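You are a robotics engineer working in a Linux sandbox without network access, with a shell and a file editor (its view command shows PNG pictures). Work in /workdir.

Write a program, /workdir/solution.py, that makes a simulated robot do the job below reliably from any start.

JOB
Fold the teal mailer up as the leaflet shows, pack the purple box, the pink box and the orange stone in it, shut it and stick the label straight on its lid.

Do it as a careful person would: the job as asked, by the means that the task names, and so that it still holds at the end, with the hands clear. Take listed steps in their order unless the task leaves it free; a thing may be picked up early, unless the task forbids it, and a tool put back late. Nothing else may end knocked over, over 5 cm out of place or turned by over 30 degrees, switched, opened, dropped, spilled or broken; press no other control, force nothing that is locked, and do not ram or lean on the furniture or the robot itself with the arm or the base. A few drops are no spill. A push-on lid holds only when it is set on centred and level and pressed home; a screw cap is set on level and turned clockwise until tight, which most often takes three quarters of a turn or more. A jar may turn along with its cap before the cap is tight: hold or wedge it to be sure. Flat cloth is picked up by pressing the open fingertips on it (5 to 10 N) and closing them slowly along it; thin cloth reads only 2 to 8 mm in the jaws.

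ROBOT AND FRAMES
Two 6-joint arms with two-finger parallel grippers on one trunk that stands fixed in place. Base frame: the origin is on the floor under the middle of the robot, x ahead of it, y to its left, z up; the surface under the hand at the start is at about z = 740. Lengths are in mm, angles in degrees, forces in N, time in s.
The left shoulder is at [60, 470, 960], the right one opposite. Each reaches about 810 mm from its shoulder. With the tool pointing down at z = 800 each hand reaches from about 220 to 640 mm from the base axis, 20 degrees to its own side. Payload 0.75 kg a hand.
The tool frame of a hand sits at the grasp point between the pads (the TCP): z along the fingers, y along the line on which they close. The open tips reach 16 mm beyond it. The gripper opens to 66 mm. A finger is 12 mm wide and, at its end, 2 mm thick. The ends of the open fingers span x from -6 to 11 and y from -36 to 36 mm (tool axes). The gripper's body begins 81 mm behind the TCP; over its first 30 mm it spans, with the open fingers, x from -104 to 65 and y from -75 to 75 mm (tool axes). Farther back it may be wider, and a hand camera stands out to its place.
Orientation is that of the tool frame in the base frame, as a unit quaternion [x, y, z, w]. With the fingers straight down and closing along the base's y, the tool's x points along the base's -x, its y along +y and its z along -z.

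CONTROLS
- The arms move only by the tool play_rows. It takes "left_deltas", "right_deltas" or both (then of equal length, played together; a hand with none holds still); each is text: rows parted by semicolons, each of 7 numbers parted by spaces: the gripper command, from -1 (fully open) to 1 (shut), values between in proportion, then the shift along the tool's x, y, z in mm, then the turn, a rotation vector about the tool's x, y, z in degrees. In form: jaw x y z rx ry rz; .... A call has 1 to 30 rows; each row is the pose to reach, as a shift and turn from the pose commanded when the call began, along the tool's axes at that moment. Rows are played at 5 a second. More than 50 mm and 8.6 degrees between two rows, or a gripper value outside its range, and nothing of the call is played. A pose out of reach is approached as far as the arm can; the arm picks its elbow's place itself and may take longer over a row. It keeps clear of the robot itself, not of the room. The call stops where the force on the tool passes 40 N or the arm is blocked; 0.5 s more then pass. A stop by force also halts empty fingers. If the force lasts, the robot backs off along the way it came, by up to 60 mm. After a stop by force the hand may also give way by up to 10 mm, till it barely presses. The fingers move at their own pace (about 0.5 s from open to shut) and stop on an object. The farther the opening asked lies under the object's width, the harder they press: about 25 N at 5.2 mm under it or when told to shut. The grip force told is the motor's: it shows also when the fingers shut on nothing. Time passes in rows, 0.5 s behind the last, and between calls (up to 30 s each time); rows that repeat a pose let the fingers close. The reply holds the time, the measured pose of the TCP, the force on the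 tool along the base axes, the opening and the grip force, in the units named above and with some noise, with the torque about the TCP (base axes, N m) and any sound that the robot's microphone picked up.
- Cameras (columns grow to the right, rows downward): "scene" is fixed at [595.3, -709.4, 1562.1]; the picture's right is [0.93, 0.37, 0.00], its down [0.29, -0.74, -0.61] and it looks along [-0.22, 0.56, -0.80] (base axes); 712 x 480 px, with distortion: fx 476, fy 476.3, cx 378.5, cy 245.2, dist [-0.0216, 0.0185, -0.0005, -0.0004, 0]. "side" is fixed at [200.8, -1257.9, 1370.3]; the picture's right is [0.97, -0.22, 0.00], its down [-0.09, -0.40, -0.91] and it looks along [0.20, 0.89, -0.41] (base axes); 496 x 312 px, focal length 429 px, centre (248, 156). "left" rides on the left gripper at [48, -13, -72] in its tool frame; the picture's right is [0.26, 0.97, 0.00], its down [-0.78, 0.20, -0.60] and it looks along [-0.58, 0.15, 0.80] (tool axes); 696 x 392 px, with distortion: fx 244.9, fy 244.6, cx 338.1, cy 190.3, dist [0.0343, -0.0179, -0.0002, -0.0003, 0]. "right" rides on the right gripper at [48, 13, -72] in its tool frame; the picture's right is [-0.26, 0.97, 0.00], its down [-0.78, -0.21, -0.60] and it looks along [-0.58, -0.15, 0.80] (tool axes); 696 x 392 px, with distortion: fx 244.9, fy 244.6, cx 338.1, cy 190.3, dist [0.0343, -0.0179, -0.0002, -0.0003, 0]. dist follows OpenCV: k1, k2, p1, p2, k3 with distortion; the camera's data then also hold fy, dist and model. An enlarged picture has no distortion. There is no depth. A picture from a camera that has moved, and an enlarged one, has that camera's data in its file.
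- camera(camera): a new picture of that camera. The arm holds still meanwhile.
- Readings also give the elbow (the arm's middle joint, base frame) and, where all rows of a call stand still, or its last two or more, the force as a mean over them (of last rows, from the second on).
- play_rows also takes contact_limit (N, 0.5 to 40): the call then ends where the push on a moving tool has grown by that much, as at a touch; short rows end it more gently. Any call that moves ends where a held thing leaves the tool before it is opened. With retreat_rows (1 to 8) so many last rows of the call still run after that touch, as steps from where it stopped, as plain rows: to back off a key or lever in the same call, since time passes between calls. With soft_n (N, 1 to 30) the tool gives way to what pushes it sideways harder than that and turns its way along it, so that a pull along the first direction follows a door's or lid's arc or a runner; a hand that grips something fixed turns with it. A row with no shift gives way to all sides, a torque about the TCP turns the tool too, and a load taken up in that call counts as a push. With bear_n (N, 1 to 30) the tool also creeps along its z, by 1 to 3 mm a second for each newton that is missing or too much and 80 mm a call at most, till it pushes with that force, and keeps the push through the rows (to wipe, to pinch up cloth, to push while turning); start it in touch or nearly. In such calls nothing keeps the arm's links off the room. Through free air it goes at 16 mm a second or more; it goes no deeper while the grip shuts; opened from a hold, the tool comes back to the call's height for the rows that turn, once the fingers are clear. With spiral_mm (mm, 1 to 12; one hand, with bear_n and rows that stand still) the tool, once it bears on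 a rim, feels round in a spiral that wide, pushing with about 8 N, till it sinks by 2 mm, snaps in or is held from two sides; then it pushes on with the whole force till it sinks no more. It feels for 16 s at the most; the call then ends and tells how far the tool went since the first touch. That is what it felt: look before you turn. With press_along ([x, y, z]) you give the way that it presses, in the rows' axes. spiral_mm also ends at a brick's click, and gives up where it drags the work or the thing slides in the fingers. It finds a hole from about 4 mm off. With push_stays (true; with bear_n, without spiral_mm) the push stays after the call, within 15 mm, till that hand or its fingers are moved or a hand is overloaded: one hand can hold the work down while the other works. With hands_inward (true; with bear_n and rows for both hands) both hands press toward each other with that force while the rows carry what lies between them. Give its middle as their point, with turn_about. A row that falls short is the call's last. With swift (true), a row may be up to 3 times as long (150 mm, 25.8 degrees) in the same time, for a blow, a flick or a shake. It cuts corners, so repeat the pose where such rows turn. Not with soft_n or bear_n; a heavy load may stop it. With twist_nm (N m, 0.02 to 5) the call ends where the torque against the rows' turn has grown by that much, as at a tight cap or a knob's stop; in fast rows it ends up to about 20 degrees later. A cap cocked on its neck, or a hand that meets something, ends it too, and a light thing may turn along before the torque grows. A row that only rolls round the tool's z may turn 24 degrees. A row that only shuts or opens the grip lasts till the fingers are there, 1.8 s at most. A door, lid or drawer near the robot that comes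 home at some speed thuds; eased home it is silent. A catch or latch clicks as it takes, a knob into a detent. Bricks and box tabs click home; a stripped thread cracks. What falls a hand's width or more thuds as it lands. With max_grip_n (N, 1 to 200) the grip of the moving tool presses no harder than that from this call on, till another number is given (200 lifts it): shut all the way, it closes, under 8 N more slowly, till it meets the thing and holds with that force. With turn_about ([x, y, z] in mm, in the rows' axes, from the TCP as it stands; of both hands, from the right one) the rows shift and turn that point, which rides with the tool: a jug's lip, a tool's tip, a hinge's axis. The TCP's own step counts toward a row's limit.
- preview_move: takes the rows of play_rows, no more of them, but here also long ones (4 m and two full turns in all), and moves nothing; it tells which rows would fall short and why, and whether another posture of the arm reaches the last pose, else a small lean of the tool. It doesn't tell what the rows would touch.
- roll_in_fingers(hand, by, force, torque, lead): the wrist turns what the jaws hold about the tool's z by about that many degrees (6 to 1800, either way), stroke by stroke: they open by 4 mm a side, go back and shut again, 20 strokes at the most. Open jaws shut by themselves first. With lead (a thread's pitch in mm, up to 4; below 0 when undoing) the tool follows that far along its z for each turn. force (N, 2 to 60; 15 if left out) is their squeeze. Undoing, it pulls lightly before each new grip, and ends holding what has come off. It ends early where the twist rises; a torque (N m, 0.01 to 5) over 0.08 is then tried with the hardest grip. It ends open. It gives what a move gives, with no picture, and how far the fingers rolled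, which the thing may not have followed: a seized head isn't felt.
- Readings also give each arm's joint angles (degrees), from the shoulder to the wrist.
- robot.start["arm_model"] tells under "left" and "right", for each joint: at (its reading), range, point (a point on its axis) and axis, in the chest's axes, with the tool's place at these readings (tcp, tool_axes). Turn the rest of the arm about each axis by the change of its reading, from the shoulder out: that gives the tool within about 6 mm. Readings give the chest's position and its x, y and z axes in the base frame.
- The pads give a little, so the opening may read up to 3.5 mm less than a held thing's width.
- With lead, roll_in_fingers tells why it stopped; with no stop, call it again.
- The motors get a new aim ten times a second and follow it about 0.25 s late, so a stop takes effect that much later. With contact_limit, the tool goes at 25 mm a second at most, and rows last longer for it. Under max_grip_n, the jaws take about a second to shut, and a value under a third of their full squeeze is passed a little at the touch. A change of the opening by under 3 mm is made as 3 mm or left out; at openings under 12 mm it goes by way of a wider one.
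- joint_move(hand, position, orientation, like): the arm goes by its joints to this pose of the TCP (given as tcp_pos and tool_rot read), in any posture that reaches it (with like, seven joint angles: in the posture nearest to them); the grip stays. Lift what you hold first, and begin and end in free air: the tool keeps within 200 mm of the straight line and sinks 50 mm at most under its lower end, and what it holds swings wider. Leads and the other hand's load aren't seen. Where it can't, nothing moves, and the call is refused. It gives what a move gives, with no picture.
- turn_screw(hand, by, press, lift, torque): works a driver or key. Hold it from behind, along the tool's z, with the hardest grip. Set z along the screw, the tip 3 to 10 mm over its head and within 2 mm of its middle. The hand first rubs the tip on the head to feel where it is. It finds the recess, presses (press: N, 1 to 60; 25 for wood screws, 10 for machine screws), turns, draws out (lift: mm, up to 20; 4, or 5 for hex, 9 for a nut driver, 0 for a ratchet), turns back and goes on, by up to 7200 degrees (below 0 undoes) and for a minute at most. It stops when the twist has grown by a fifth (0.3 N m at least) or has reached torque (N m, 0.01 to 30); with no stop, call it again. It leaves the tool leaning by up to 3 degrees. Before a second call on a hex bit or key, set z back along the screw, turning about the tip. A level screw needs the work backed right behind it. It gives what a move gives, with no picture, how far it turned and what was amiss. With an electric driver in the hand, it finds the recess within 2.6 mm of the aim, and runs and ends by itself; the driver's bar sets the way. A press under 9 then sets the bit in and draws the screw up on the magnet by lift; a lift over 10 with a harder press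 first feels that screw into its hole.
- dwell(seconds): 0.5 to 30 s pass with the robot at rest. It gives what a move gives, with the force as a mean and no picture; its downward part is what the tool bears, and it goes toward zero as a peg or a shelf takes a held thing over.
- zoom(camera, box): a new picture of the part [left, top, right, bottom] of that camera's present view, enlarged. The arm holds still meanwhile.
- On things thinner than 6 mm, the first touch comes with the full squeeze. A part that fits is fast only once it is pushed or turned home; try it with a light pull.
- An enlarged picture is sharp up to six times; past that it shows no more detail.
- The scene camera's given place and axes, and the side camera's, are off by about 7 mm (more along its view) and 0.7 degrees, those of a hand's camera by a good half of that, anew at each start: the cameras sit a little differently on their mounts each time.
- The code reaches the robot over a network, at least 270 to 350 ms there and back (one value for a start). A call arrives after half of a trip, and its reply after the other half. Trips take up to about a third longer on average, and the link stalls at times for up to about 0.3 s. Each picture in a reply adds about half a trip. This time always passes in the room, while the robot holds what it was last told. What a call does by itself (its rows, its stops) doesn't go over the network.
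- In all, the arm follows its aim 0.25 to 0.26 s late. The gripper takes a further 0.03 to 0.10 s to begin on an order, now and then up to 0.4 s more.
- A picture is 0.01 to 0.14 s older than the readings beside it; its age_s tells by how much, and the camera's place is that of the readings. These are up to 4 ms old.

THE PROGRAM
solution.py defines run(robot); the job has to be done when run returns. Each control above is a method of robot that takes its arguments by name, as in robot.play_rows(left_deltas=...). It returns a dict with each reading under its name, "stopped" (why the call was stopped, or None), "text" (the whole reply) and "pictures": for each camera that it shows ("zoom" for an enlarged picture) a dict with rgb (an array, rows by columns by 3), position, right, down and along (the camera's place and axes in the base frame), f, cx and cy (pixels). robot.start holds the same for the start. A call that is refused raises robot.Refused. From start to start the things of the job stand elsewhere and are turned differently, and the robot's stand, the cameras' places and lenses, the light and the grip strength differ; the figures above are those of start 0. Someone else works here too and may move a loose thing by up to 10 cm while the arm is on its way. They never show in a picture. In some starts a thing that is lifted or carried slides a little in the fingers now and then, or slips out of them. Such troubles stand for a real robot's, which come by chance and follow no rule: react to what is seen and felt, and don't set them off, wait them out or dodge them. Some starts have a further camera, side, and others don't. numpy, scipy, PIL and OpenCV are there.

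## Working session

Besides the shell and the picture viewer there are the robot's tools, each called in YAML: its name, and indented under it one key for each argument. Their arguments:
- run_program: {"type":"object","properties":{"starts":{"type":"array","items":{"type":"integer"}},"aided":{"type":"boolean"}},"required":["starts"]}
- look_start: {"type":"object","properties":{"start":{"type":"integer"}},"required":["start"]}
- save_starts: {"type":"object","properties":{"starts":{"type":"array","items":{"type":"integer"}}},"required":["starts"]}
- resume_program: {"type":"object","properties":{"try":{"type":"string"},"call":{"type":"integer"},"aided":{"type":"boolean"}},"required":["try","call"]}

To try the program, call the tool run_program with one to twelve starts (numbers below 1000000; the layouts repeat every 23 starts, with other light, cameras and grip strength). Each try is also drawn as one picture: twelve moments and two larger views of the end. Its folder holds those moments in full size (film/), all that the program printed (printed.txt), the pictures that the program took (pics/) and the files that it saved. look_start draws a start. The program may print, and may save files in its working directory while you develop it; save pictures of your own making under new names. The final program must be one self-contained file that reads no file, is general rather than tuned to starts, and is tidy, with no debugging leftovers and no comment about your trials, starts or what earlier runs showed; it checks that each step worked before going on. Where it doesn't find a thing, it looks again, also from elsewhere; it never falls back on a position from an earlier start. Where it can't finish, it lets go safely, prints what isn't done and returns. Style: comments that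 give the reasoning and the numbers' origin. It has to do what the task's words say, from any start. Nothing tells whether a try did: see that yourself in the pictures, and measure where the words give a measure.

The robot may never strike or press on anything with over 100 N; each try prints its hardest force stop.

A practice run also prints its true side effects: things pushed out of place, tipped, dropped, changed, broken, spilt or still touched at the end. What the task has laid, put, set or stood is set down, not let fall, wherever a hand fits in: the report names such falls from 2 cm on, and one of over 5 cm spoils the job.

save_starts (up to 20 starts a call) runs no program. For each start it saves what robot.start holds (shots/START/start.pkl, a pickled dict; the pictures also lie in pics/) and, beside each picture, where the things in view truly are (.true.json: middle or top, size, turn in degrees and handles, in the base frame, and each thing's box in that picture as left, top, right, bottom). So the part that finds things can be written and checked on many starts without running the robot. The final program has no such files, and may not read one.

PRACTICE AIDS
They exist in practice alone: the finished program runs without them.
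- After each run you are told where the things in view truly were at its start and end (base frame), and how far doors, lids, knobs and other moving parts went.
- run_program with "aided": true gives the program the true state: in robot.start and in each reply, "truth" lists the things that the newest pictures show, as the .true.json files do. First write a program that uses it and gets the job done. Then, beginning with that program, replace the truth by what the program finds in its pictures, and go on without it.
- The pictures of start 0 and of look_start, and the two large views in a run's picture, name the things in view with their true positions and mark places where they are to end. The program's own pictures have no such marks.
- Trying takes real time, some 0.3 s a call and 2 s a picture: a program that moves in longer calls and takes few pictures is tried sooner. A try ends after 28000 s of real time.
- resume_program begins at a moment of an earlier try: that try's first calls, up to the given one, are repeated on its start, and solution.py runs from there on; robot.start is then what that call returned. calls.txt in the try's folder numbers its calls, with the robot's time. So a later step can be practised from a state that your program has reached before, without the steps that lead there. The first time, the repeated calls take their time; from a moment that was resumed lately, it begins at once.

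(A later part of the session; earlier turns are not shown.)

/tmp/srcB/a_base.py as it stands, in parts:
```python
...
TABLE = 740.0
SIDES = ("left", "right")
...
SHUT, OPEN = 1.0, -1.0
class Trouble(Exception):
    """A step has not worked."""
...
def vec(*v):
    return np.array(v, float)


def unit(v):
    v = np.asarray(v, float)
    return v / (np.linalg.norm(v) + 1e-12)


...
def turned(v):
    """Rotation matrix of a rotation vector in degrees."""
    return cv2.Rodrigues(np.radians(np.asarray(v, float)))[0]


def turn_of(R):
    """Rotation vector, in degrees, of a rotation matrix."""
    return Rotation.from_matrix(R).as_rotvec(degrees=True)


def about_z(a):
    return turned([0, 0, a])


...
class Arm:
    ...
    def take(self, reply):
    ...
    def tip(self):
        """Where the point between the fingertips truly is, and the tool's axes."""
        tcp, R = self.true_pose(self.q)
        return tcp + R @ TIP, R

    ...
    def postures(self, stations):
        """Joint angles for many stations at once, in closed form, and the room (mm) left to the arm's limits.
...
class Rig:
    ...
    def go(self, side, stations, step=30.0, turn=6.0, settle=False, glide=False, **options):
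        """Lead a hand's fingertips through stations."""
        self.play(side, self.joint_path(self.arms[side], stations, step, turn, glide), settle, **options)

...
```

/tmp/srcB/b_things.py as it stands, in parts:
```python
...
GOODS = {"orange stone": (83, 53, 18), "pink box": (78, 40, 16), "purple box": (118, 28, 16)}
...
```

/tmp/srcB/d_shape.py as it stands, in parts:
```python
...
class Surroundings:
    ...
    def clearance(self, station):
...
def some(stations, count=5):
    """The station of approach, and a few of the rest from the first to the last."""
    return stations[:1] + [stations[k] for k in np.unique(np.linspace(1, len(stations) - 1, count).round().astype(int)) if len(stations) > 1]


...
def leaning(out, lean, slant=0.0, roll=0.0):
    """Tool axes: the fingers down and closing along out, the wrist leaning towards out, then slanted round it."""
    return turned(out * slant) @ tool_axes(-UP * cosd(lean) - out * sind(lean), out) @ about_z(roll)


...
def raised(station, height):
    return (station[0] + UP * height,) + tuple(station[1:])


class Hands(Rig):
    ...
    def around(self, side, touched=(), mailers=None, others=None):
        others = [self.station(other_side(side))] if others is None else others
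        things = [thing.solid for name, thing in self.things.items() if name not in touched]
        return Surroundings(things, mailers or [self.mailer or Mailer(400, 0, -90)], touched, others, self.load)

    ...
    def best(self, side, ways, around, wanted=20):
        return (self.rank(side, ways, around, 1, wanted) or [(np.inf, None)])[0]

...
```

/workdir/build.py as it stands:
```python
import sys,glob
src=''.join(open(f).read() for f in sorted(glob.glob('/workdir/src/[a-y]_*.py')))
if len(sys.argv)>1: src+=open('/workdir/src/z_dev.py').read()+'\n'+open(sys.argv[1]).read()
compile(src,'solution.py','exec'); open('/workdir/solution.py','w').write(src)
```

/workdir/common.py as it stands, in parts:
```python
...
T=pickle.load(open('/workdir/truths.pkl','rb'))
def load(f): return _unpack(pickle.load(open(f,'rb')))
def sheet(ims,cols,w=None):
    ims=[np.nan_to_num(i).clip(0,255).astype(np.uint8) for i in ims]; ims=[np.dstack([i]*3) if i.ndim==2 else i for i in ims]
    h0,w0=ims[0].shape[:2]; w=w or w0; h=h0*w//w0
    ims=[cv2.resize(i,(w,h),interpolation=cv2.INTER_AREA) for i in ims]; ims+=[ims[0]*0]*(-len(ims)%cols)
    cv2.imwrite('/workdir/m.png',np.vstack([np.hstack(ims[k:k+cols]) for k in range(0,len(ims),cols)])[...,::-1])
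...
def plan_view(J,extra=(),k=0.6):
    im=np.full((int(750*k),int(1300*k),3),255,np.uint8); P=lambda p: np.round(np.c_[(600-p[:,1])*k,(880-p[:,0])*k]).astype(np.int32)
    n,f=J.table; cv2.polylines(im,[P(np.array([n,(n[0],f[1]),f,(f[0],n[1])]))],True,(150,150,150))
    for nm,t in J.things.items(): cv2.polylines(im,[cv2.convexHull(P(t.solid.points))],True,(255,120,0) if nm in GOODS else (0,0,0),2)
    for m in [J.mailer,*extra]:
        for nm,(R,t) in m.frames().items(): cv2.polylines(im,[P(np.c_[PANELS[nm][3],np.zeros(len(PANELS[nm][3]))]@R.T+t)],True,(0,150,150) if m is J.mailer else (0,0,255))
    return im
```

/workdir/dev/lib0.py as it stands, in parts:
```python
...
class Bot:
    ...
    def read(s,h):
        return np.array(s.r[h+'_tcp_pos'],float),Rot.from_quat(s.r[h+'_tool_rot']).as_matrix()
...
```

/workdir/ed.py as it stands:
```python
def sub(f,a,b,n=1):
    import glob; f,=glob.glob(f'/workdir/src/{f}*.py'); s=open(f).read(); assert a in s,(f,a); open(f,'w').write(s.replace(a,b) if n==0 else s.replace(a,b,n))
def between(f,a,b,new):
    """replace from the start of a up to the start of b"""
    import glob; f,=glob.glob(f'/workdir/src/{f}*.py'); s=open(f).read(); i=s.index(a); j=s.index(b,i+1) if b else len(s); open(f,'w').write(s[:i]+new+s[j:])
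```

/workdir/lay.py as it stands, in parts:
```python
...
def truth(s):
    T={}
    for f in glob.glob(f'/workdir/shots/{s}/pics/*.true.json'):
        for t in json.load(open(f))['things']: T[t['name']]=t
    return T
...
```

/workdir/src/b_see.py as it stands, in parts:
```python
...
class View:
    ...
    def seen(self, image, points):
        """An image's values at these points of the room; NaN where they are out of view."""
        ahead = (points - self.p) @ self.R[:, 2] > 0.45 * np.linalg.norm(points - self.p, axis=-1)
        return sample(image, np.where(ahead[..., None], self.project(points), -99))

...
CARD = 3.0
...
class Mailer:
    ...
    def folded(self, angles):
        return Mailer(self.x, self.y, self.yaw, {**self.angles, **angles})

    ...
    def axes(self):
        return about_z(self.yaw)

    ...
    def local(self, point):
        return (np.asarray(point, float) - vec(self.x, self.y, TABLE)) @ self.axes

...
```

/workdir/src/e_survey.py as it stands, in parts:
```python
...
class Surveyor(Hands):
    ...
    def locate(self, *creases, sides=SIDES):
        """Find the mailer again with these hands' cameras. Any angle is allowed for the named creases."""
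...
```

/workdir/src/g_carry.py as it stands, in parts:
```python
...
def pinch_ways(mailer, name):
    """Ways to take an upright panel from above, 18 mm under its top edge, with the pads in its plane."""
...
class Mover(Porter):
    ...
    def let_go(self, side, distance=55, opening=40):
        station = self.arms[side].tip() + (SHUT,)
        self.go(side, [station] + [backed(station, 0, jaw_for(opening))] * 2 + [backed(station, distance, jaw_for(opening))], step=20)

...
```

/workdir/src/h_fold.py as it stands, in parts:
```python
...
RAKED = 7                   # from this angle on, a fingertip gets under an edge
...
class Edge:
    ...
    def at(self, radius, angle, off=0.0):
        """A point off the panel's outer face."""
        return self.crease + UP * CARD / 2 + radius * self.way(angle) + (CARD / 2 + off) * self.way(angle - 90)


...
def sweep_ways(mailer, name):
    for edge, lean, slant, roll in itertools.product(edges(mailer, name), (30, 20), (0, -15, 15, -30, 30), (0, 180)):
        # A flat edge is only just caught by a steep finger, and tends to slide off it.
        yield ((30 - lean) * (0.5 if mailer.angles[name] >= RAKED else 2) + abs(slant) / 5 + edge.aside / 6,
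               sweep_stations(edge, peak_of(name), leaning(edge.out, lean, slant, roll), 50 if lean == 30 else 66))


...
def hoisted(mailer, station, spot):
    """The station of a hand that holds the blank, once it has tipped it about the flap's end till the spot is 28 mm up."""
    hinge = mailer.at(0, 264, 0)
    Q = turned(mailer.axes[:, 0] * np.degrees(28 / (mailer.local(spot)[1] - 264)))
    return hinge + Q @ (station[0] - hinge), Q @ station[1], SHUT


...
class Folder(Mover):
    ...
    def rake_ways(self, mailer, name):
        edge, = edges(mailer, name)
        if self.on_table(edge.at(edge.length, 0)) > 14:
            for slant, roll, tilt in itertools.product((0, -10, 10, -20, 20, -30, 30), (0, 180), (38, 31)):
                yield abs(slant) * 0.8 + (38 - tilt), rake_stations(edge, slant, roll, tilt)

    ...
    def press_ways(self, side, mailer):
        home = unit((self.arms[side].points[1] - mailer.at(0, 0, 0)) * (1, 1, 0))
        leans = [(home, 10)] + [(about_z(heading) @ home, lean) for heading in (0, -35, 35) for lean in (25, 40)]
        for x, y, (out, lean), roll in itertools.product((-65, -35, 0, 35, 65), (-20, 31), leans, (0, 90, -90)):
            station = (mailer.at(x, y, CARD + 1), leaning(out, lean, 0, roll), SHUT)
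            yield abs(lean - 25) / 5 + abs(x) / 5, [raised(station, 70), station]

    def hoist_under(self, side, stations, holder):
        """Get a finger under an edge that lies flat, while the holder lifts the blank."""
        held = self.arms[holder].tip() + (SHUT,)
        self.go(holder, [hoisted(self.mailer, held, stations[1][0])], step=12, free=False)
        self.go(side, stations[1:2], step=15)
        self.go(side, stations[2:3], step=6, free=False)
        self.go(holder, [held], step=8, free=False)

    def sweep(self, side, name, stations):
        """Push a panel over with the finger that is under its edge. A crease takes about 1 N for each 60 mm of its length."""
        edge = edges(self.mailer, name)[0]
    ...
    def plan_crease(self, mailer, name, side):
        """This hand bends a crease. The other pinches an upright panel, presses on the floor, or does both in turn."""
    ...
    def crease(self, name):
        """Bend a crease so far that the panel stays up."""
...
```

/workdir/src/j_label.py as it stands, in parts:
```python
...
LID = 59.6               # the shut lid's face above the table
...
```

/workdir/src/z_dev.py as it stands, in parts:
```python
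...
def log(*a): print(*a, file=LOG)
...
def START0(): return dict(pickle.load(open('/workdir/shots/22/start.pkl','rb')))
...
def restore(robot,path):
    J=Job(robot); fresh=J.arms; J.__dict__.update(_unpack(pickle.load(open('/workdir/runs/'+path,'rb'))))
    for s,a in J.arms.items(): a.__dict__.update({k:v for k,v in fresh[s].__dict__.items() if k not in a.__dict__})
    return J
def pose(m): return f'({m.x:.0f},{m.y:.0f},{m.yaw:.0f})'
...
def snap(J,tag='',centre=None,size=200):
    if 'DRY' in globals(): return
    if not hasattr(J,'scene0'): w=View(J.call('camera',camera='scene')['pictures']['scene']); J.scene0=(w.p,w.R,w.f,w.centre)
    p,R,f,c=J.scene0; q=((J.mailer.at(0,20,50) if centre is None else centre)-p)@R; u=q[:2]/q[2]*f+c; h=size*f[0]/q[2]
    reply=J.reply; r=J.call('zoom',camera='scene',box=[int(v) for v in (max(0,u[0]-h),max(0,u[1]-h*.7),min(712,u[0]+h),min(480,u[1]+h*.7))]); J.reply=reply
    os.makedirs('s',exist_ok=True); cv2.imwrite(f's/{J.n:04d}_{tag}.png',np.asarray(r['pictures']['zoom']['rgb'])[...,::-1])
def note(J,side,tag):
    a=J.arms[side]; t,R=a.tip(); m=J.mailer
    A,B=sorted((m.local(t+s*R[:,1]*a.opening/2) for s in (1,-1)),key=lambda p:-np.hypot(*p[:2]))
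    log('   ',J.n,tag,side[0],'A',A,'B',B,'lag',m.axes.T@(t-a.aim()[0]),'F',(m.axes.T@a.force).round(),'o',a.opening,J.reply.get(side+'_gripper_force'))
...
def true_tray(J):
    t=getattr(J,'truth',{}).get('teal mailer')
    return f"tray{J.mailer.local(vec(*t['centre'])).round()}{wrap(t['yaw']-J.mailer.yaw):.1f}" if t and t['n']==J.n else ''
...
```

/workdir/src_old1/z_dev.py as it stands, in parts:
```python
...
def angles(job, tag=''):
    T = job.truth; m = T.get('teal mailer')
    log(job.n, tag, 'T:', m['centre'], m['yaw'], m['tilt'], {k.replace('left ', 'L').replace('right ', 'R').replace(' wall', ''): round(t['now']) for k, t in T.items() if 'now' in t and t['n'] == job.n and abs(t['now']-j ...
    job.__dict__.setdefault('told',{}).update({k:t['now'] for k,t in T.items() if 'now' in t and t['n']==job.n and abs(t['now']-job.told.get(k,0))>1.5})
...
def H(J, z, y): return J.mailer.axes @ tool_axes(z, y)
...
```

View /workdir/m.png

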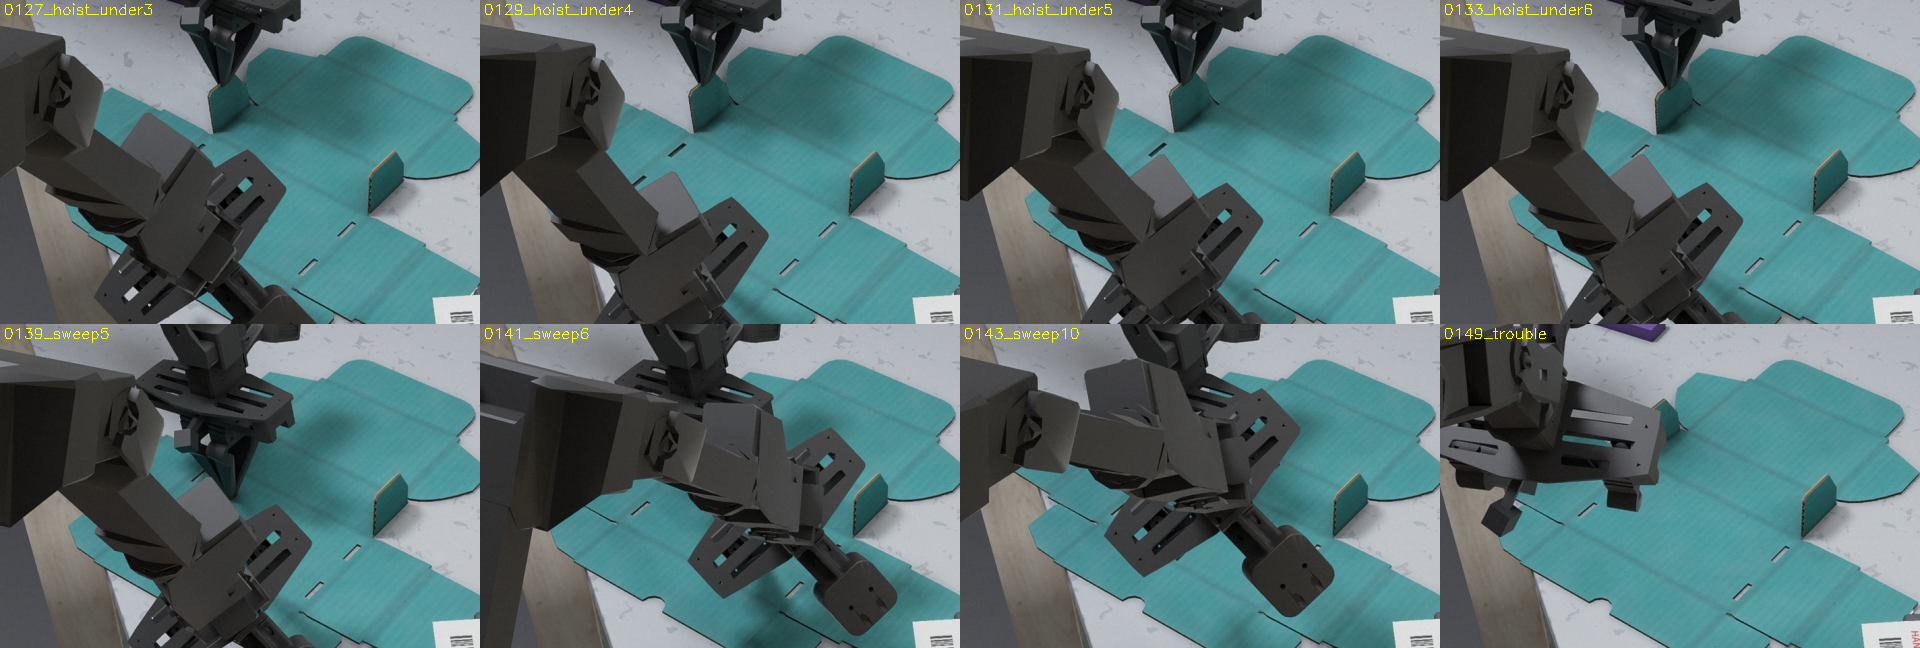

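```bash
cd /workdir && cat > x.py <<'E'
def run(robot):
    global JOB; J=JOB=self=restore(robot,'120_start47/ck_4.pkl')
    for s,a in J.arms.items(): a.take(robot.start)
    def hoist_under(side,stations,holder):
        held=self.arms[holder].tip()+(SHUT,); note(J,holder,'held'); snap(J,'held',held[0],90); log(true_tray(J))
        top=hoisted(self.mailer,held,stations[1][0])
        for f in (.25,.5,.75,1,1.5):
            self.go(holder,[(held[0]+f*(top[0]-held[0]),held[1]@turned(f*turn_of(held[1].T@top[1])),SHUT)],step=12,free=False)
            note(J,holder,f'f{f}'); snap(J,f'f{f}',held[0],90); log(true_tray(J),J.truth['front wall']['centre'],J.truth['left back ear']['centre'],J.truth['back wall']['now'])
        raise Enough
    J.hoist_under=hoist_under
    try: J.crease('front')
    except Enough: pass
E
python3 build.py x.py
```

```text
(no output)
```

resume_program:
  try: "120_start47"
  call: 104
  aided: true

```text
start 47: the program ran to its end; ended at 337 s after 32 calls; force stops 0; side effects: parcel left back ear is still touched; picture: runs/122_start47/film.png
truly, at the start (base frame, mm): teal mailer middle [351.0, 30.0, 741.0], turned -58.0 degrees; purple box middle [395.0, 362.0, 748.0], turned -48.0 degrees; teal mailer inside top [354.0, 32.0, 743.0], turned -58.0 degrees; pink box middle [281.0, -380.0, 748.0], turned -35.0 degrees; orange stone middle [314.0, -218.0, 749.0], turned 92.0 degrees; label middle [472.0, -249.0, 815.0], turned -108.0 degrees; teal mailer left back ear middle [360.0, 168.0, 741.0], turned to 0.0 degrees (shut 90.0, open 0.0); teal mailer left lid wing middle [435.0, 203.0, 741.0], turned to 0.0 degrees (shut 90.0, open 0.0); teal mailer back wall middle [421.0, 73.0, 741.0], turned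 to -0.0 degrees (shut 90.0, open 0.0); teal mailer lid middle [489.0, 115.0, 741.0], turned to -0.0 degrees (shut 90.0, open 0.0); teal mailer left outer wall middle [287.0, 135.0, 741.0], turned to -0.0 degrees (shut 90.0, open 0.0); teal mailer left wall top middle [270.0, 162.0, 741.0], turned to 0.0 degrees (shut 90.0, open 0.0); teal mailer left inner wall middle [253.0, 189.0, 741.0], turned to 0.0 degrees (shut 90.0, open 0.0); teal mailer tuck flap middle [553.0, 155.0, 741.0], turned to -0.0 degrees (shut 90.0, open 0.0); teal mailer left front ear middle [224.0, 84.0, 741.0], turned to -0.0 degrees (shut 90.0, open 0.0); label feeder middle [507.0, -260.0, 777.0], turned -108.0 degrees
truly, at the end (base frame, mm): teal mailer middle [359.0, 27.0, 769.0], turned -57.0 degrees; purple box middle [395.0, 362.0, 748.0], turned -48.0 degrees; teal mailer inside top [363.0, 30.0, 770.0], turned -57.0 degrees; pink box middle [281.0, -380.0, 748.0], turned -35.0 degrees; orange stone middle [409.0, -415.0, 749.0], turned -180.0 degrees; label middle [472.0, -249.0, 815.0], turned -108.0 degrees; teal mailer left back ear middle [379.0, 148.0, 786.0], turned to 86.7 degrees (shut 90.0, open 0.0); teal mailer front wall middle [292.0, -17.0, 778.0], turned to 0.0 degrees (shut 90.0, open 0.0); teal mailer right front ear middle [354.0, -111.0, 774.0], turned to 0.0 degrees (shut 90.0, open 0.0); teal mailer left lid wing middle [438.0, 202.0, 756.0], turned to 1.3 degrees (shut 90.0, open 0.0); teal mailer left outer wall middle [293.0, 130.0, 773.0], turned to 0.8 degrees (shut 90.0, open 0.0); teal mailer back wall middle [427.0, 72.0, 760.0], turned to -0.0 degrees (shut 90.0, open 0.0); teal mailer left wall top middle [276.0, 157.0, 775.0], turned to 0.6 degrees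 (shut 90.0, open 0.0); teal mailer lid middle [494.0, 115.0, 752.0], turned to 1.5 degrees (shut 90.0, open 0.0); teal mailer left inner wall middle [258.0, 184.0, 777.0], turned to 0.4 degrees (shut 90.0, open 0.0); teal mailer right outer wall middle [426.0, -75.0, 765.0], turned to 0.0 degrees (shut 90.0, open 0.0)
truly, parts that move: teal mailer left back ear turns from 90 (shut) to 0 (open) degrees: 0 at the start, 0 to 88.8 on the way, 86.7 at the end; teal mailer left lid wing turns from 90 (shut) to 0 (open) degrees: 0 at the start, 0 to 1.3 on the way, 1.3 at the end; teal mailer back wall turns from 90 (shut) to 0 (open) degrees: -0 at the start, -0 to -0 on the way, -0 at the end; teal mailer lid turns from 90 (shut) to 0 (open) degrees: -0 at the start, -0 to 1.5 on the way, 1.5 at the end; teal mailer left outer wall turns from 90 (shut) to 0 (open) degrees: -0 at the start, -0 to 0.9 on the way, 0.8 at the end; teal mailer left wall top turns from 90 (shut) to 0 (open) degrees: 0 at the start, 0 to 0.6 on the way, 0.6 at the end; teal mailer left inner wall turns from 90 (shut) to 0 (open) degrees: 0 at the start, 0 to 0.4 on the way, 0.4 at the end; teal mailer tuck flap turns from 90 (shut) to 0 (open) degrees: -0 at the start, -0 to -0 on the way, -0 at the end
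```

```bash
cd /workdir && ./L 6 320; grep -n "" runs/122_start47/calls.txt | tail -22 | cut -c1-260
```

```text
/workdir/runs/122_start47
    104 plan fold the front 29r
    107 rec orange stone 5 (array([7.4, 2.4, 0. ]), np.float64(0.0))
    107 shift orange stone [ 321. -216.] -> [ 419. -411.]
    109 rec orange stone 1 (array([8. , 2.3, 0. ]), np.float64(0.0))
    124 held l A [-91.6  79.7  32.3] B [-89.8  79.7  32.4] lag [ 0.2 -0.3 -1.1] F [-3. -1.  1.] o 1.8 32.5
tray[ 2. -3.  2.]-0.3
    127 f0.25 l A [-91.7  79.5  34.6] B [-89.9  79.5  34.7] lag [-0.  -0.9 -1.2] F [ 0. -0. -3.] o 1.8 33.1
tray[ 2. -3.  5.]-0.3 [290.0, -18.0, 746.0] [376.0, 146.0, 767.0] -0.0
    129 f0.5 l A [-91.1  80.9  39.2] B [-89.3  80.9  39.2] lag [ 0.5 -0.3 -0.2] F [-0. -1. -4.] o 1.8 32.9
tray[ 2. -3. 10.]-0.3 [290.0, -18.0, 753.0] [377.0, 147.0, 771.0] -0.0
    131 f0.75 l A [-90.5  81.6  42.3] B [-88.7  81.6  42.4] lag [ 1.2 -0.4 -0.6] F [-0. -1. -4.] o 1.8 33.2
tray[ 2. -3. 14.]-0.3 [290.0, -18.0, 758.0] [377.0, 147.0, 774.0] -0.0
    133 f1 l A [-91.4  82.3  46. ] B [-89.6  82.3  46.1] lag [ 0.3 -0.5 -0.4] F [-1. -1. -4.] o 1.8 33.1
tray[ 2. -3. 19.]-0.3 [291.0, -17.0, 765.0] [378.0, 147.0, 778.0] -0.0
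    135 f1.5 l A [-91.3  84.7  53.7] B [-89.5  84.7  53.7] lag [0.4 0.4 0.2] F [ 0.  1. -3.] o 1.8 32.4
tray[ 3. -2. 29.]-0.3 [292.0, -17.0, 778.0] [379.0, 148.0, 786.0] -0.0
115:115 302.5 s play_rows
116:116 304.1 s play_rows
117:117 306.1 s play_rows
118:118 308.8 s play_rows
119:119 315.6 s play_rows
120:120 319.1 s play_rows
121:121 323.6 s play_rows
122:122 325.2 s play_rows
123:123 326.2 s play_rows
124:124 328.4 s play_rows
125:125 328.7 s camera
126:126 329.2 s zoom
127:127 330.4 s play_rows
128:128 330.8 s zoom
129:129 331.9 s play_rows
130:130 332.3 s zoom
131:131 333.4 s play_rows
132:132 333.7 s zoom
133:133 334.9 s play_rows
134:134 335.2 s zoom
135:135 336.4 s play_rows
136:136 336.8 s zoom
```

View /workdir/m.png

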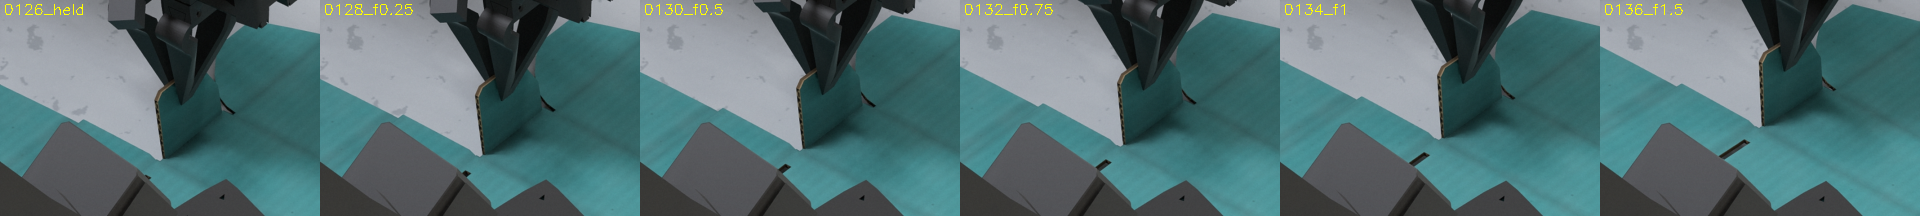

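```bash
cd /workdir && cat > x.py <<'E'
def run(robot):
    global JOB; J=JOB=self=restore(robot,'120_start47/ck_4.pkl')
    for s,a in J.arms.items(): a.take(robot.start)
    old=J.take_hold; H=[]
    def th(*a): H[:]=a; old(*a)
    J.take_hold=th
    def hoist_under(side,stations,holder):
        for step in (12,12,6,3,12,3):
            held=self.arms[holder].tip()+(SHUT,); note(J,holder,'held')
            top=hoisted(self.mailer,held,stations[1][0])
            self.go(holder,[top],step=step,free=False)
            note(J,holder,f's{step}'); snap(J,f's{step}',held[0],90); log(true_tray(J),J.truth['front wall']['centre'],J.truth['left back ear']['centre'],J.truth['left back ear']['now'],J.truth['back wall']['now'])
            self.go(holder,[held],step=8,free=False); note(J,holder,'down')
            self.let_go(holder); self.locate(sides=[side]); 
            w=self.best(holder,pinch_ways(self.mailer,'back ear L'),self.around(holder,['back ear L']))[1]
            old(holder,*w)
        raise Enough
    J.hoist_under=hoist_under
    try: J.crease('front')
    except Enough: pass
E
python3 build.py x.py
```

```text
(no output)
```

resume_program:
  try: "120_start47"
  call: 104
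  aided: true

```text
start 47: the program ran to its end; ended at 412 s after 77 calls; force stops 0; side effects: parcel left back ear is still touched; picture: runs/123_start47/film.png
truly, at the start (base frame, mm): teal mailer middle [351.0, 30.0, 741.0], turned -58.0 degrees; purple box middle [395.0, 362.0, 748.0], turned -48.0 degrees; teal mailer inside top [354.0, 32.0, 743.0], turned -58.0 degrees; pink box middle [281.0, -380.0, 748.0], turned -35.0 degrees; orange stone middle [314.0, -218.0, 749.0], turned 92.0 degrees; label middle [472.0, -249.0, 815.0], turned -108.0 degrees; teal mailer left back ear middle [360.0, 168.0, 741.0], turned to 0.0 degrees (shut 90.0, open 0.0); teal mailer left lid wing middle [435.0, 203.0, 741.0], turned to 0.0 degrees (shut 90.0, open 0.0); teal mailer back wall middle [421.0, 73.0, 741.0], turned to -0.0 degrees (shut 90.0, open 0.0); teal mailer lid middle [489.0, 115.0, 741.0], turned to -0.0 degrees (shut 90.0, open 0.0); teal mailer left outer wall middle [287.0, 135.0, 741.0], turned to -0.0 degrees (shut 90.0, open 0.0); teal mailer left wall top middle [270.0, 162.0, 741.0], turned to 0.0 degrees (shut 90.0, open 0.0); teal mailer left inner wall middle [253.0, 189.0, 741.0], turned to 0.0 degrees (shut 90.0, open 0.0); teal mailer tuck flap middle [553.0, 155.0, 741.0], turned to -0.0 degrees (shut 90.0, open 0.0); teal mailer left front ear middle [224.0, 84.0, 741.0], turned to -0.0 degrees (shut 90.0, open 0.0); label feeder middle [507.0, -260.0, 777.0], turned -108.0 degrees
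truly, at the end (base frame, mm): teal mailer middle [365.0, 26.0, 742.0], turned -52.0 degrees; purple box middle [395.0, 362.0, 748.0], turned -48.0 degrees; teal mailer inside top [368.0, 28.0, 743.0], turned -52.0 degrees; pink box middle [281.0, -380.0, 748.0], turned -35.0 degrees; orange stone middle [409.0, -414.0, 749.0], turned 180.0 degrees; label middle [472.0, -249.0, 815.0], turned -108.0 degrees; teal mailer left back ear middle [374.0, 146.0, 764.0], turned to 91.3 degrees (shut 90.0, open 0.0); teal mailer left lid wing middle [430.0, 207.0, 743.0], turned to 1.3 degrees (shut 90.0, open 0.0); teal mailer back wall middle [430.0, 76.0, 741.0], turned to 0.0 degrees (shut 90.0, open 0.0); teal mailer left outer wall middle [290.0, 123.0, 742.0], turned to 0.6 degrees (shut 90.0, open 0.0); teal mailer left wall top middle [270.0, 148.0, 742.0], turned to 0.6 degrees (shut 90.0, open 0.0); teal mailer lid middle [493.0, 125.0, 742.0], turned to 0.6 degrees (shut 90.0, open 0.0); teal mailer left inner wall middle [251.0, 173.0, 743.0], turned to 0.4 degrees (shut 90.0, open 0.0); teal mailer left front ear middle [233.0, 66.0, 742.0], turned to 1.3 degrees (shut 90.0, open 0.0); teal mailer right back ear middle [484.0, 4.0, 764.0], turned to 88.4 degrees (shut 90.0, open 0.0); teal mailer tuck flap middle [553.0, 172.0, 743.0], turned to 0.0 degrees (shut 90.0, open 0.0)
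truly, parts that move: teal mailer left back ear turns from 90 (shut) to 0 (open) degrees: 0 at the start, 0 to 91.9 on the way, 91.3 at the end; teal mailer left lid wing turns from 90 (shut) to 0 (open) degrees: 0 at the start, 0 to 1.3 on the way, 1.3 at the end; teal mailer back wall turns from 90 (shut) to 0 (open) degrees: -0 at the start, -0 to 0.1 on the way, 0 at the end; teal mailer lid turns from 90 (shut) to 0 (open) degrees: -0 at the start, -0 to 1.4 on the way, 0.6 at the end; teal mailer left outer wall turns from 90 (shut) to 0 (open) degrees: -0 at the start, -0 to 0.9 on the way, 0.6 at the end; teal mailer left wall top turns from 90 (shut) to 0 (open) degrees: 0 at the start, 0 to 0.6 on the way, 0.6 at the end; teal mailer left inner wall turns from 90 (shut) to 0 (open) degrees: 0 at the start, 0 to 0.4 on the way, 0.4 at the end; teal mailer tuck flap turns from 90 (shut) to 0 (open) degrees: -0 at the start, -0 to -0 on the way, 0 at the end
```

```bash
cd /workdir && ./L 6 320
```

```text
/workdir/runs/123_start47
    104 plan fold the front 29r
    107 rec orange stone 5 (array([7.4, 2.4, 0. ]), np.float64(0.0))
    107 shift orange stone [ 321. -216.] -> [ 419. -411.]
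    109 rec orange stone 1 (array([7.3, 1.8, 0. ]), np.float64(0.0))
    124 held l A [-91.4  80.1  33. ] B [-89.6  80.1  33. ] lag [ 0.4  0.1 -0.5] F [-3.  0.  1.] o 1.8 33.2
    125 s12 l A [-90.1  82.8  46.7] B [-88.3  82.8  46.7] lag [ 1.3 -0.5 -0.4] F [ 1.  0. -2.] o 1.8 32.9
tray[ 5. -3. 20.]-0.3 [292.0, -19.0, 766.0] [378.0, 146.0, 779.0] 87.1 -0.0
    128 down l A [-90.7  79.8  33.2] B [-88.9  79.8  33.2] lag [ 0.7 -0.3  0.2] F [1. 0. 2.] o 1.8 32.7
    132 loc (360,28,-56) d2 e(2.2,2.2,0.7) 261:0.95 
    135 held l A [-90.1  80.   33.1] B [-88.3  80.   33.1] lag [ 0.4  0.  -0.4] F [1. 1. 6.] o 1.8 32.8
    136 s12 l A [-90.   82.4  47.3] B [-88.2  82.4  47.3] lag [ 0.1 -0.8  0. ] F [-1. -0. -4.] o 1.8 33.2
tray[ 3. -2. 19.]0.3 [290.0, -19.0, 742.0] [378.0, 145.0, 779.0] 89.3 -0.0
    138 down l A [-89.7  80.5  33.4] B [-87.9  80.5  33.4] lag [0.4 0.4 0.3] F [1. 0. 2.] o 1.8 32.9
    141 loc (364,27,-55) d4 e(2.6,2.4,0.6) 261:0.96 
    145 held l A [-91.   80.4  33. ] B [-89.2  80.4  32.9] lag [-0.7  0.4 -0.5] F [-0. -0.  4.] o 1.8 33.3
    146 s6 l A [-91.6  83.1  46.3] B [-89.8  83.1  46.3] lag [-0.5 -0.4 -0.6] F [-1.  1. -4.] o 1.8 32.8
tray[ 0. -2. 19.]-0.6 [290.0, -19.0, 742.0] [379.0, 145.0, 778.0] 90.2 -0.0
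    148 down l A [-91.1  80.   33.2] B [-89.3  80.   33.1] lag [-0.1 -0.5  0.2] F [ 1. -0.  3.] o 1.8 33.0
    151 loc (364,27,-55) d1 e(3.4,3.2,0.3) 259:0.95 
    154 held l A [-91.6  80.1  32.9] B [-89.8  80.1  32.8] lag [-1.3  0.  -0.6] F [-3. -1.  3.] o 1.8 32.8
    155 s3 l A [-91.7  83.   46.7] B [-89.9  83.   46.7] lag [-0.1 -0.1 -0.1] F [-1. -1. -3.] o 1.8 32.7
tray[-0. -3. 19.]-0.3 [290.0, -19.0, 742.0] [378.0, 146.0, 778.0] 90.5 -0.0
    157 down l A [-92.   79.9  33.6] B [-90.2  79.9  33.5] lag [-0.5 -0.2  0.7] F [2. 0. 1.] o 1.8 32.6
    160 loc (365,28,-54) d1 e(3.6,3.4,0.9) 258:0.95 
    163 held l A [-90.8  80.   32.6] B [-89.   80.   32.5] lag [-0.7  0.  -0.9] F [ 0. -0.  4.] o 1.8 33.2
    164 s12 l A [-90.8  83.2  45.4] B [-89.   83.2  45.4] lag [ 0.1  0.1 -1.1] F [ 0.  1. -3.] o 1.8 32.7
tray[ 2. -2. 19.]0.1 [290.0, -19.0, 742.0] [378.0, 146.0, 777.0] 90.5 -0.0
    166 down l A [-91.3  79.4  32.6] B [-89.5  79.4  32.5] lag [-0.5 -0.6  0. ] F [-0. -0.  4.] o 1.8 33.2
    169 loc (366,28,-53) d1 e(2.6,3.5,0.8) 256:0.94 
    172 held l A [-91.4  80.6  31.4] B [-89.6  80.6  31.3] lag [-1.3  0.6 -2.1] F [-3. -2.  2.] o 1.8 32.9
    173 s3 l A [-91.8  83.9  44.2] B [-90.   83.9  44.2] lag [-0.4  0.4 -1. ] F [ 1. -0. -3.] o 1.8 32.8
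tray[ 0. -2. 18.]0.2 [290.0, -19.0, 742.0] [376.0, 147.0, 777.0] 90.7 -0.0
    175 down l A [-91.2  81.1  31.3] B [-89.4  81.1  31.2] lag [ 0.2  0.4 -0.1] F [ 1. -1.  5.] o 1.8 32.9
    178 loc (367,29,-52) d1 e(2.7,2.9,0.5) 259:0.94 
```

```bash
cd /workdir && cat > /tmp/t.py <<'E'
exec(open('/workdir/common.py').read())
class Rb: start=START0(); Refused=Exception
J=restore(Rb(),'120_start52/ck_1.pkl'); m=J.mailer
print(pose(m),J.table,T[6]['teal mailer'],{s:a.error[:6] for s,a in J.arms.items()})
for name in ('back ear L','back ear R'):
    ways=list(J.rake_ways(m,name)); print(name,len(ways))
    for side in SIDES:
        a=J.arms[side]; ar=J.around(side,GOODS,[m],[])
        rows=[]
        for c,st in ways:
            q,room=a.postures(st); rows.append((round(room.min()),round(c),round(min(ar.clearance(s) for s in some(st))),room.argmin(),q[room.argmin()].round()))
        print(side,sorted(rows,key=lambda r:-r[0])[:3], J.best(side,ways,ar)[0], J.plan_crease(m.folded({name:15}),name,side)[0])
cv2.imwrite('m.png',plan_view(J)[...,::-1])
print(J.arms['left'].limits)
E
python3 /tmp/t.py
```

```text
(429,191,-52) (array([ 286. , -440.8]), array([800. , 503.2])) {'name': 'teal mailer', 'centre': [424.0, 191.0, 741.0], 'size': [186.0, 105.0, 3.0], 'yaw': -52.0, 'tilt': 0, 'foot_top_z': [740.0, 743.0], 'box': [215, 53, 351, 162]} {'left': array([-0.5,  0.1, -0.8,  2.2,  0.4, -1.7]), 'right': array([ 0.4, -0.2, -0.2,  0.3, -3.3, -3.1])}
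back ear L 28
left [(71, 7, 50, np.int64(8), array([  30.,   43.,   87.,  -13.,   77., -106.])), (70, 7, 50, np.int64(8), array([ 29.,  44.,  87., -14.,  78.,  74.])), (68, 31, 31, np.int64(1), array([ 39.,  28., 124., -62.,  33., 130.]))] 1.237495277063145 inf
right [(-189, 24, 21, np.int64(7), array([  70.,   81.,   11.,  -19.,   67., -140.])), (-189, 31, 28, np.int64(7), array([  70.,   81.,   11.,  -19.,   67., -140.])), (-192, 24, 22, np.int64(7), array([ 70.,  81.,  11., -19.,  67.,  40.]))] inf inf
back ear R 28
left [(5, 24, 22, np.int64(7), array([ 44.,  65.,  44., -34.,  71.,  95.])), (5, 31, 31, np.int64(7), array([ 44.,  65.,  44., -34.,  71.,  95.])), (4, 16, 29, np.int64(7), array([ 41.,  66.,  41., -23.,  72., -93.]))] 40.64194097294516 inf
right [(-122, 31, 28, np.int64(8), array([  60.,   82.,   11.,  -38.,   73., -156.])), (-126, 31, 31, np.int64(8), array([ 60.,  82.,  11., -38.,  73.,  24.])), (-131, 24, 21, np.int64(8), array([  62.,   83.,   11.,  -45.,   76., -155.]))] inf inf
[[-172.  172.]
 [-101.   67.]
 [   5.  175.]
 [-172.  172.]
 [-102.  123.]
 [-172.  172.]]
```

```bash
cd /workdir && cat > /tmp/t.py <<'E'
exec(open('/workdir/common.py').read())
class Rb: start=START0(); Refused=Exception
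J=restore(Rb(),'120_start52/ck_1.pkl'); m=J.mailer; side='right'; a=J.arms[side]
home=unit((a.points[1]-m.at(0,0,0))*(1,1,0)); ar=J.around(side,GOODS,[m],[])
for x,y in ((65,31),(65,-20),(82,31),(82,-20),(82,-42)):
  for lean in (25,40,50,58):
    out=[]
    for h,roll in itertools.product((0,-35,35),(0,90,-90)):
        st=(m.at(x,y,CARD+1),leaning(about_z(h)@home,lean,0,roll),SHUT); sts=[raised(st,70),st]
        q,room=a.postures(sts); out.append((round(room.min()),round(ar.clearance(st)),h,roll))
    print(x,y,lean,sorted([o for o in out if o[1]>3],reverse=True)[:2])
ways=list(sweep_ways(m.folded({'back ear L':15}),'back ear L')); print(J.best('left',ways,J.around('left',[*GOODS,'back ear L'],[m],[]))[0])
E
python3 /tmp/t.py; grep -h "back ear\|first ear" runs/*_start29/log.txt runs/*_start6/log.txt | head
```

```text
65 31 25 [(-77, 43, 0, -90), (-79, 49, 0, 0)]
65 31 40 [(-49, 26, 0, 90), (-50, 20, 0, 0)]
65 31 50 [(-56, 7, -35, 90), (-57, 7, 35, 90)]
65 31 58 []
65 -20 25 [(-41, 50, 0, 90), (-42, 49, 0, 0)]
65 -20 40 [(-7, 20, 0, 0), (-8, 4, 0, -90)]
65 -20 50 [(5, 7, 0, 90), (-22, 7, -35, 90)]
65 -20 58 []
82 31 25 [(-73, 43, 0, -90), (-75, 49, 0, 0)]
82 31 40 [(-49, 26, 0, 90), (-49, 26, -35, 90)]
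82 31 50 [(-56, 7, 35, 90), (-57, 7, 0, 90)]
82 31 58 []
82 -20 25 [(-41, 50, 0, 90), (-41, 50, -35, 90)]
82 -20 40 [(-1, 4, 0, -90), (-2, 20, 0, 0)]
82 -20 50 [(8, 7, 0, 90), (-14, 7, -35, 90)]
82 -20 58 []
82 -42 25 [(-26, 43, 0, -90), (-33, 49, 0, 0)]
82 -42 40 [(15, 20, 0, 0), (14, 26, 0, 90)]
82 -42 50 [(3, 7, -35, 90), (0, 7, 0, 90)]
82 -42 58 []
3.182757313488591grep: runs/*_start6/log.txt: No such file or directory
```

```bash
cd /workdir && cat > /tmp/e.py <<'E'
from ed import *
sub('h_','''        for x, y, (out, lean), roll in itertools.product((-65, -35, 0, 35, 65), (-20, 31), leans, (0, 90, -90)):
            station = (mailer.at(x, y, CARD + 1), leaning(out, lean, 0, roll), SHUT)
            yield abs(lean - 25) / 5 + abs(x) / 5, [raised(station, 70), station]
''','''        # The blank twists the more easily the farther out it is pressed, so its front corners are a last resort.
        spots = [(x, y, abs(x) / 5) for x in (-65, -35, 0, 35, 65) for y in (-20, 31)]
        spots += [(x, y, -y) for x in (-82, 82) for y in (-42, -75) if mailer.angles["front"] < RAKED]
        for (x, y, cost), (out, lean), roll in itertools.product(spots, leans, (0, 90, -90)):
            station = (mailer.at(x, y, CARD + 1), leaning(out, lean, 0, roll), SHUT)
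            yield cost + abs(lean - 25) / 5, [raised(station, 70), station]
''')
sub('h_','''        self.go(holder, [held], step=8, free=False)
''','''        self.go(holder, [held], step=8, free=False)
        if self.arms[holder].tip()[0][2] > held[0][2] + 8:
            raise Trouble("the blank has slid in the fingers")
''')
E
PYTHONPATH=. python3 /tmp/e.py; cat > /tmp/t.py <<'E'
exec(open('/workdir/common.py').read())
ims=[]
for s in (49,50,53):
  fs=sorted(glob.glob(f'/workdir/runs/120_start{s}/v/*stuck*'))
  for f in (fs[0],fs[-2],fs[-1]):
    d=load(f); v=d['views'][0]; m=d['mailer']
    g=np.stack(np.meshgrid(np.arange(-120,120,.5),np.arange(90,-90,-.5),[LID+2]),-1)[:,:,0]
    P=g@m.axes.T+vec(m.x,m.y,TABLE)
    ims.append(v.seen(v.rgb,P)); print(d['truth']['label']['foot_top_z'],m.local(v.p).round(),m.local(d['pinch']).round())
sheet(ims,3,480)
E
python3 /tmp/t.py
```

```text
[801.0, 836.0] [-30. -32. 346.] [ 59. -30.  88.]
[800.0, 839.0] [ 33.   9. 346.] [ 68. -16.  91.]
[797.0, 802.0] [ 28. -27. 341.] [-408.  -76.  260.]
[801.0, 839.0] [ 39.  14. 357.] [ 58. -29.  91.]
[799.0, 838.0] [ 39.   9. 352.] [ 63. -18.  90.]
[797.0, 802.0] [ 27. -31. 343.] [-401.  -71.  262.]
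[801.0, 838.0] [ 44. -20. 341.] [ 60. -28.  89.]
[801.0, 840.0] [ 46. -23. 337.] [ 66. -16.  91.]
[796.0, 802.0] [ 26. -24. 343.] [-402.  -71.  262.]
```

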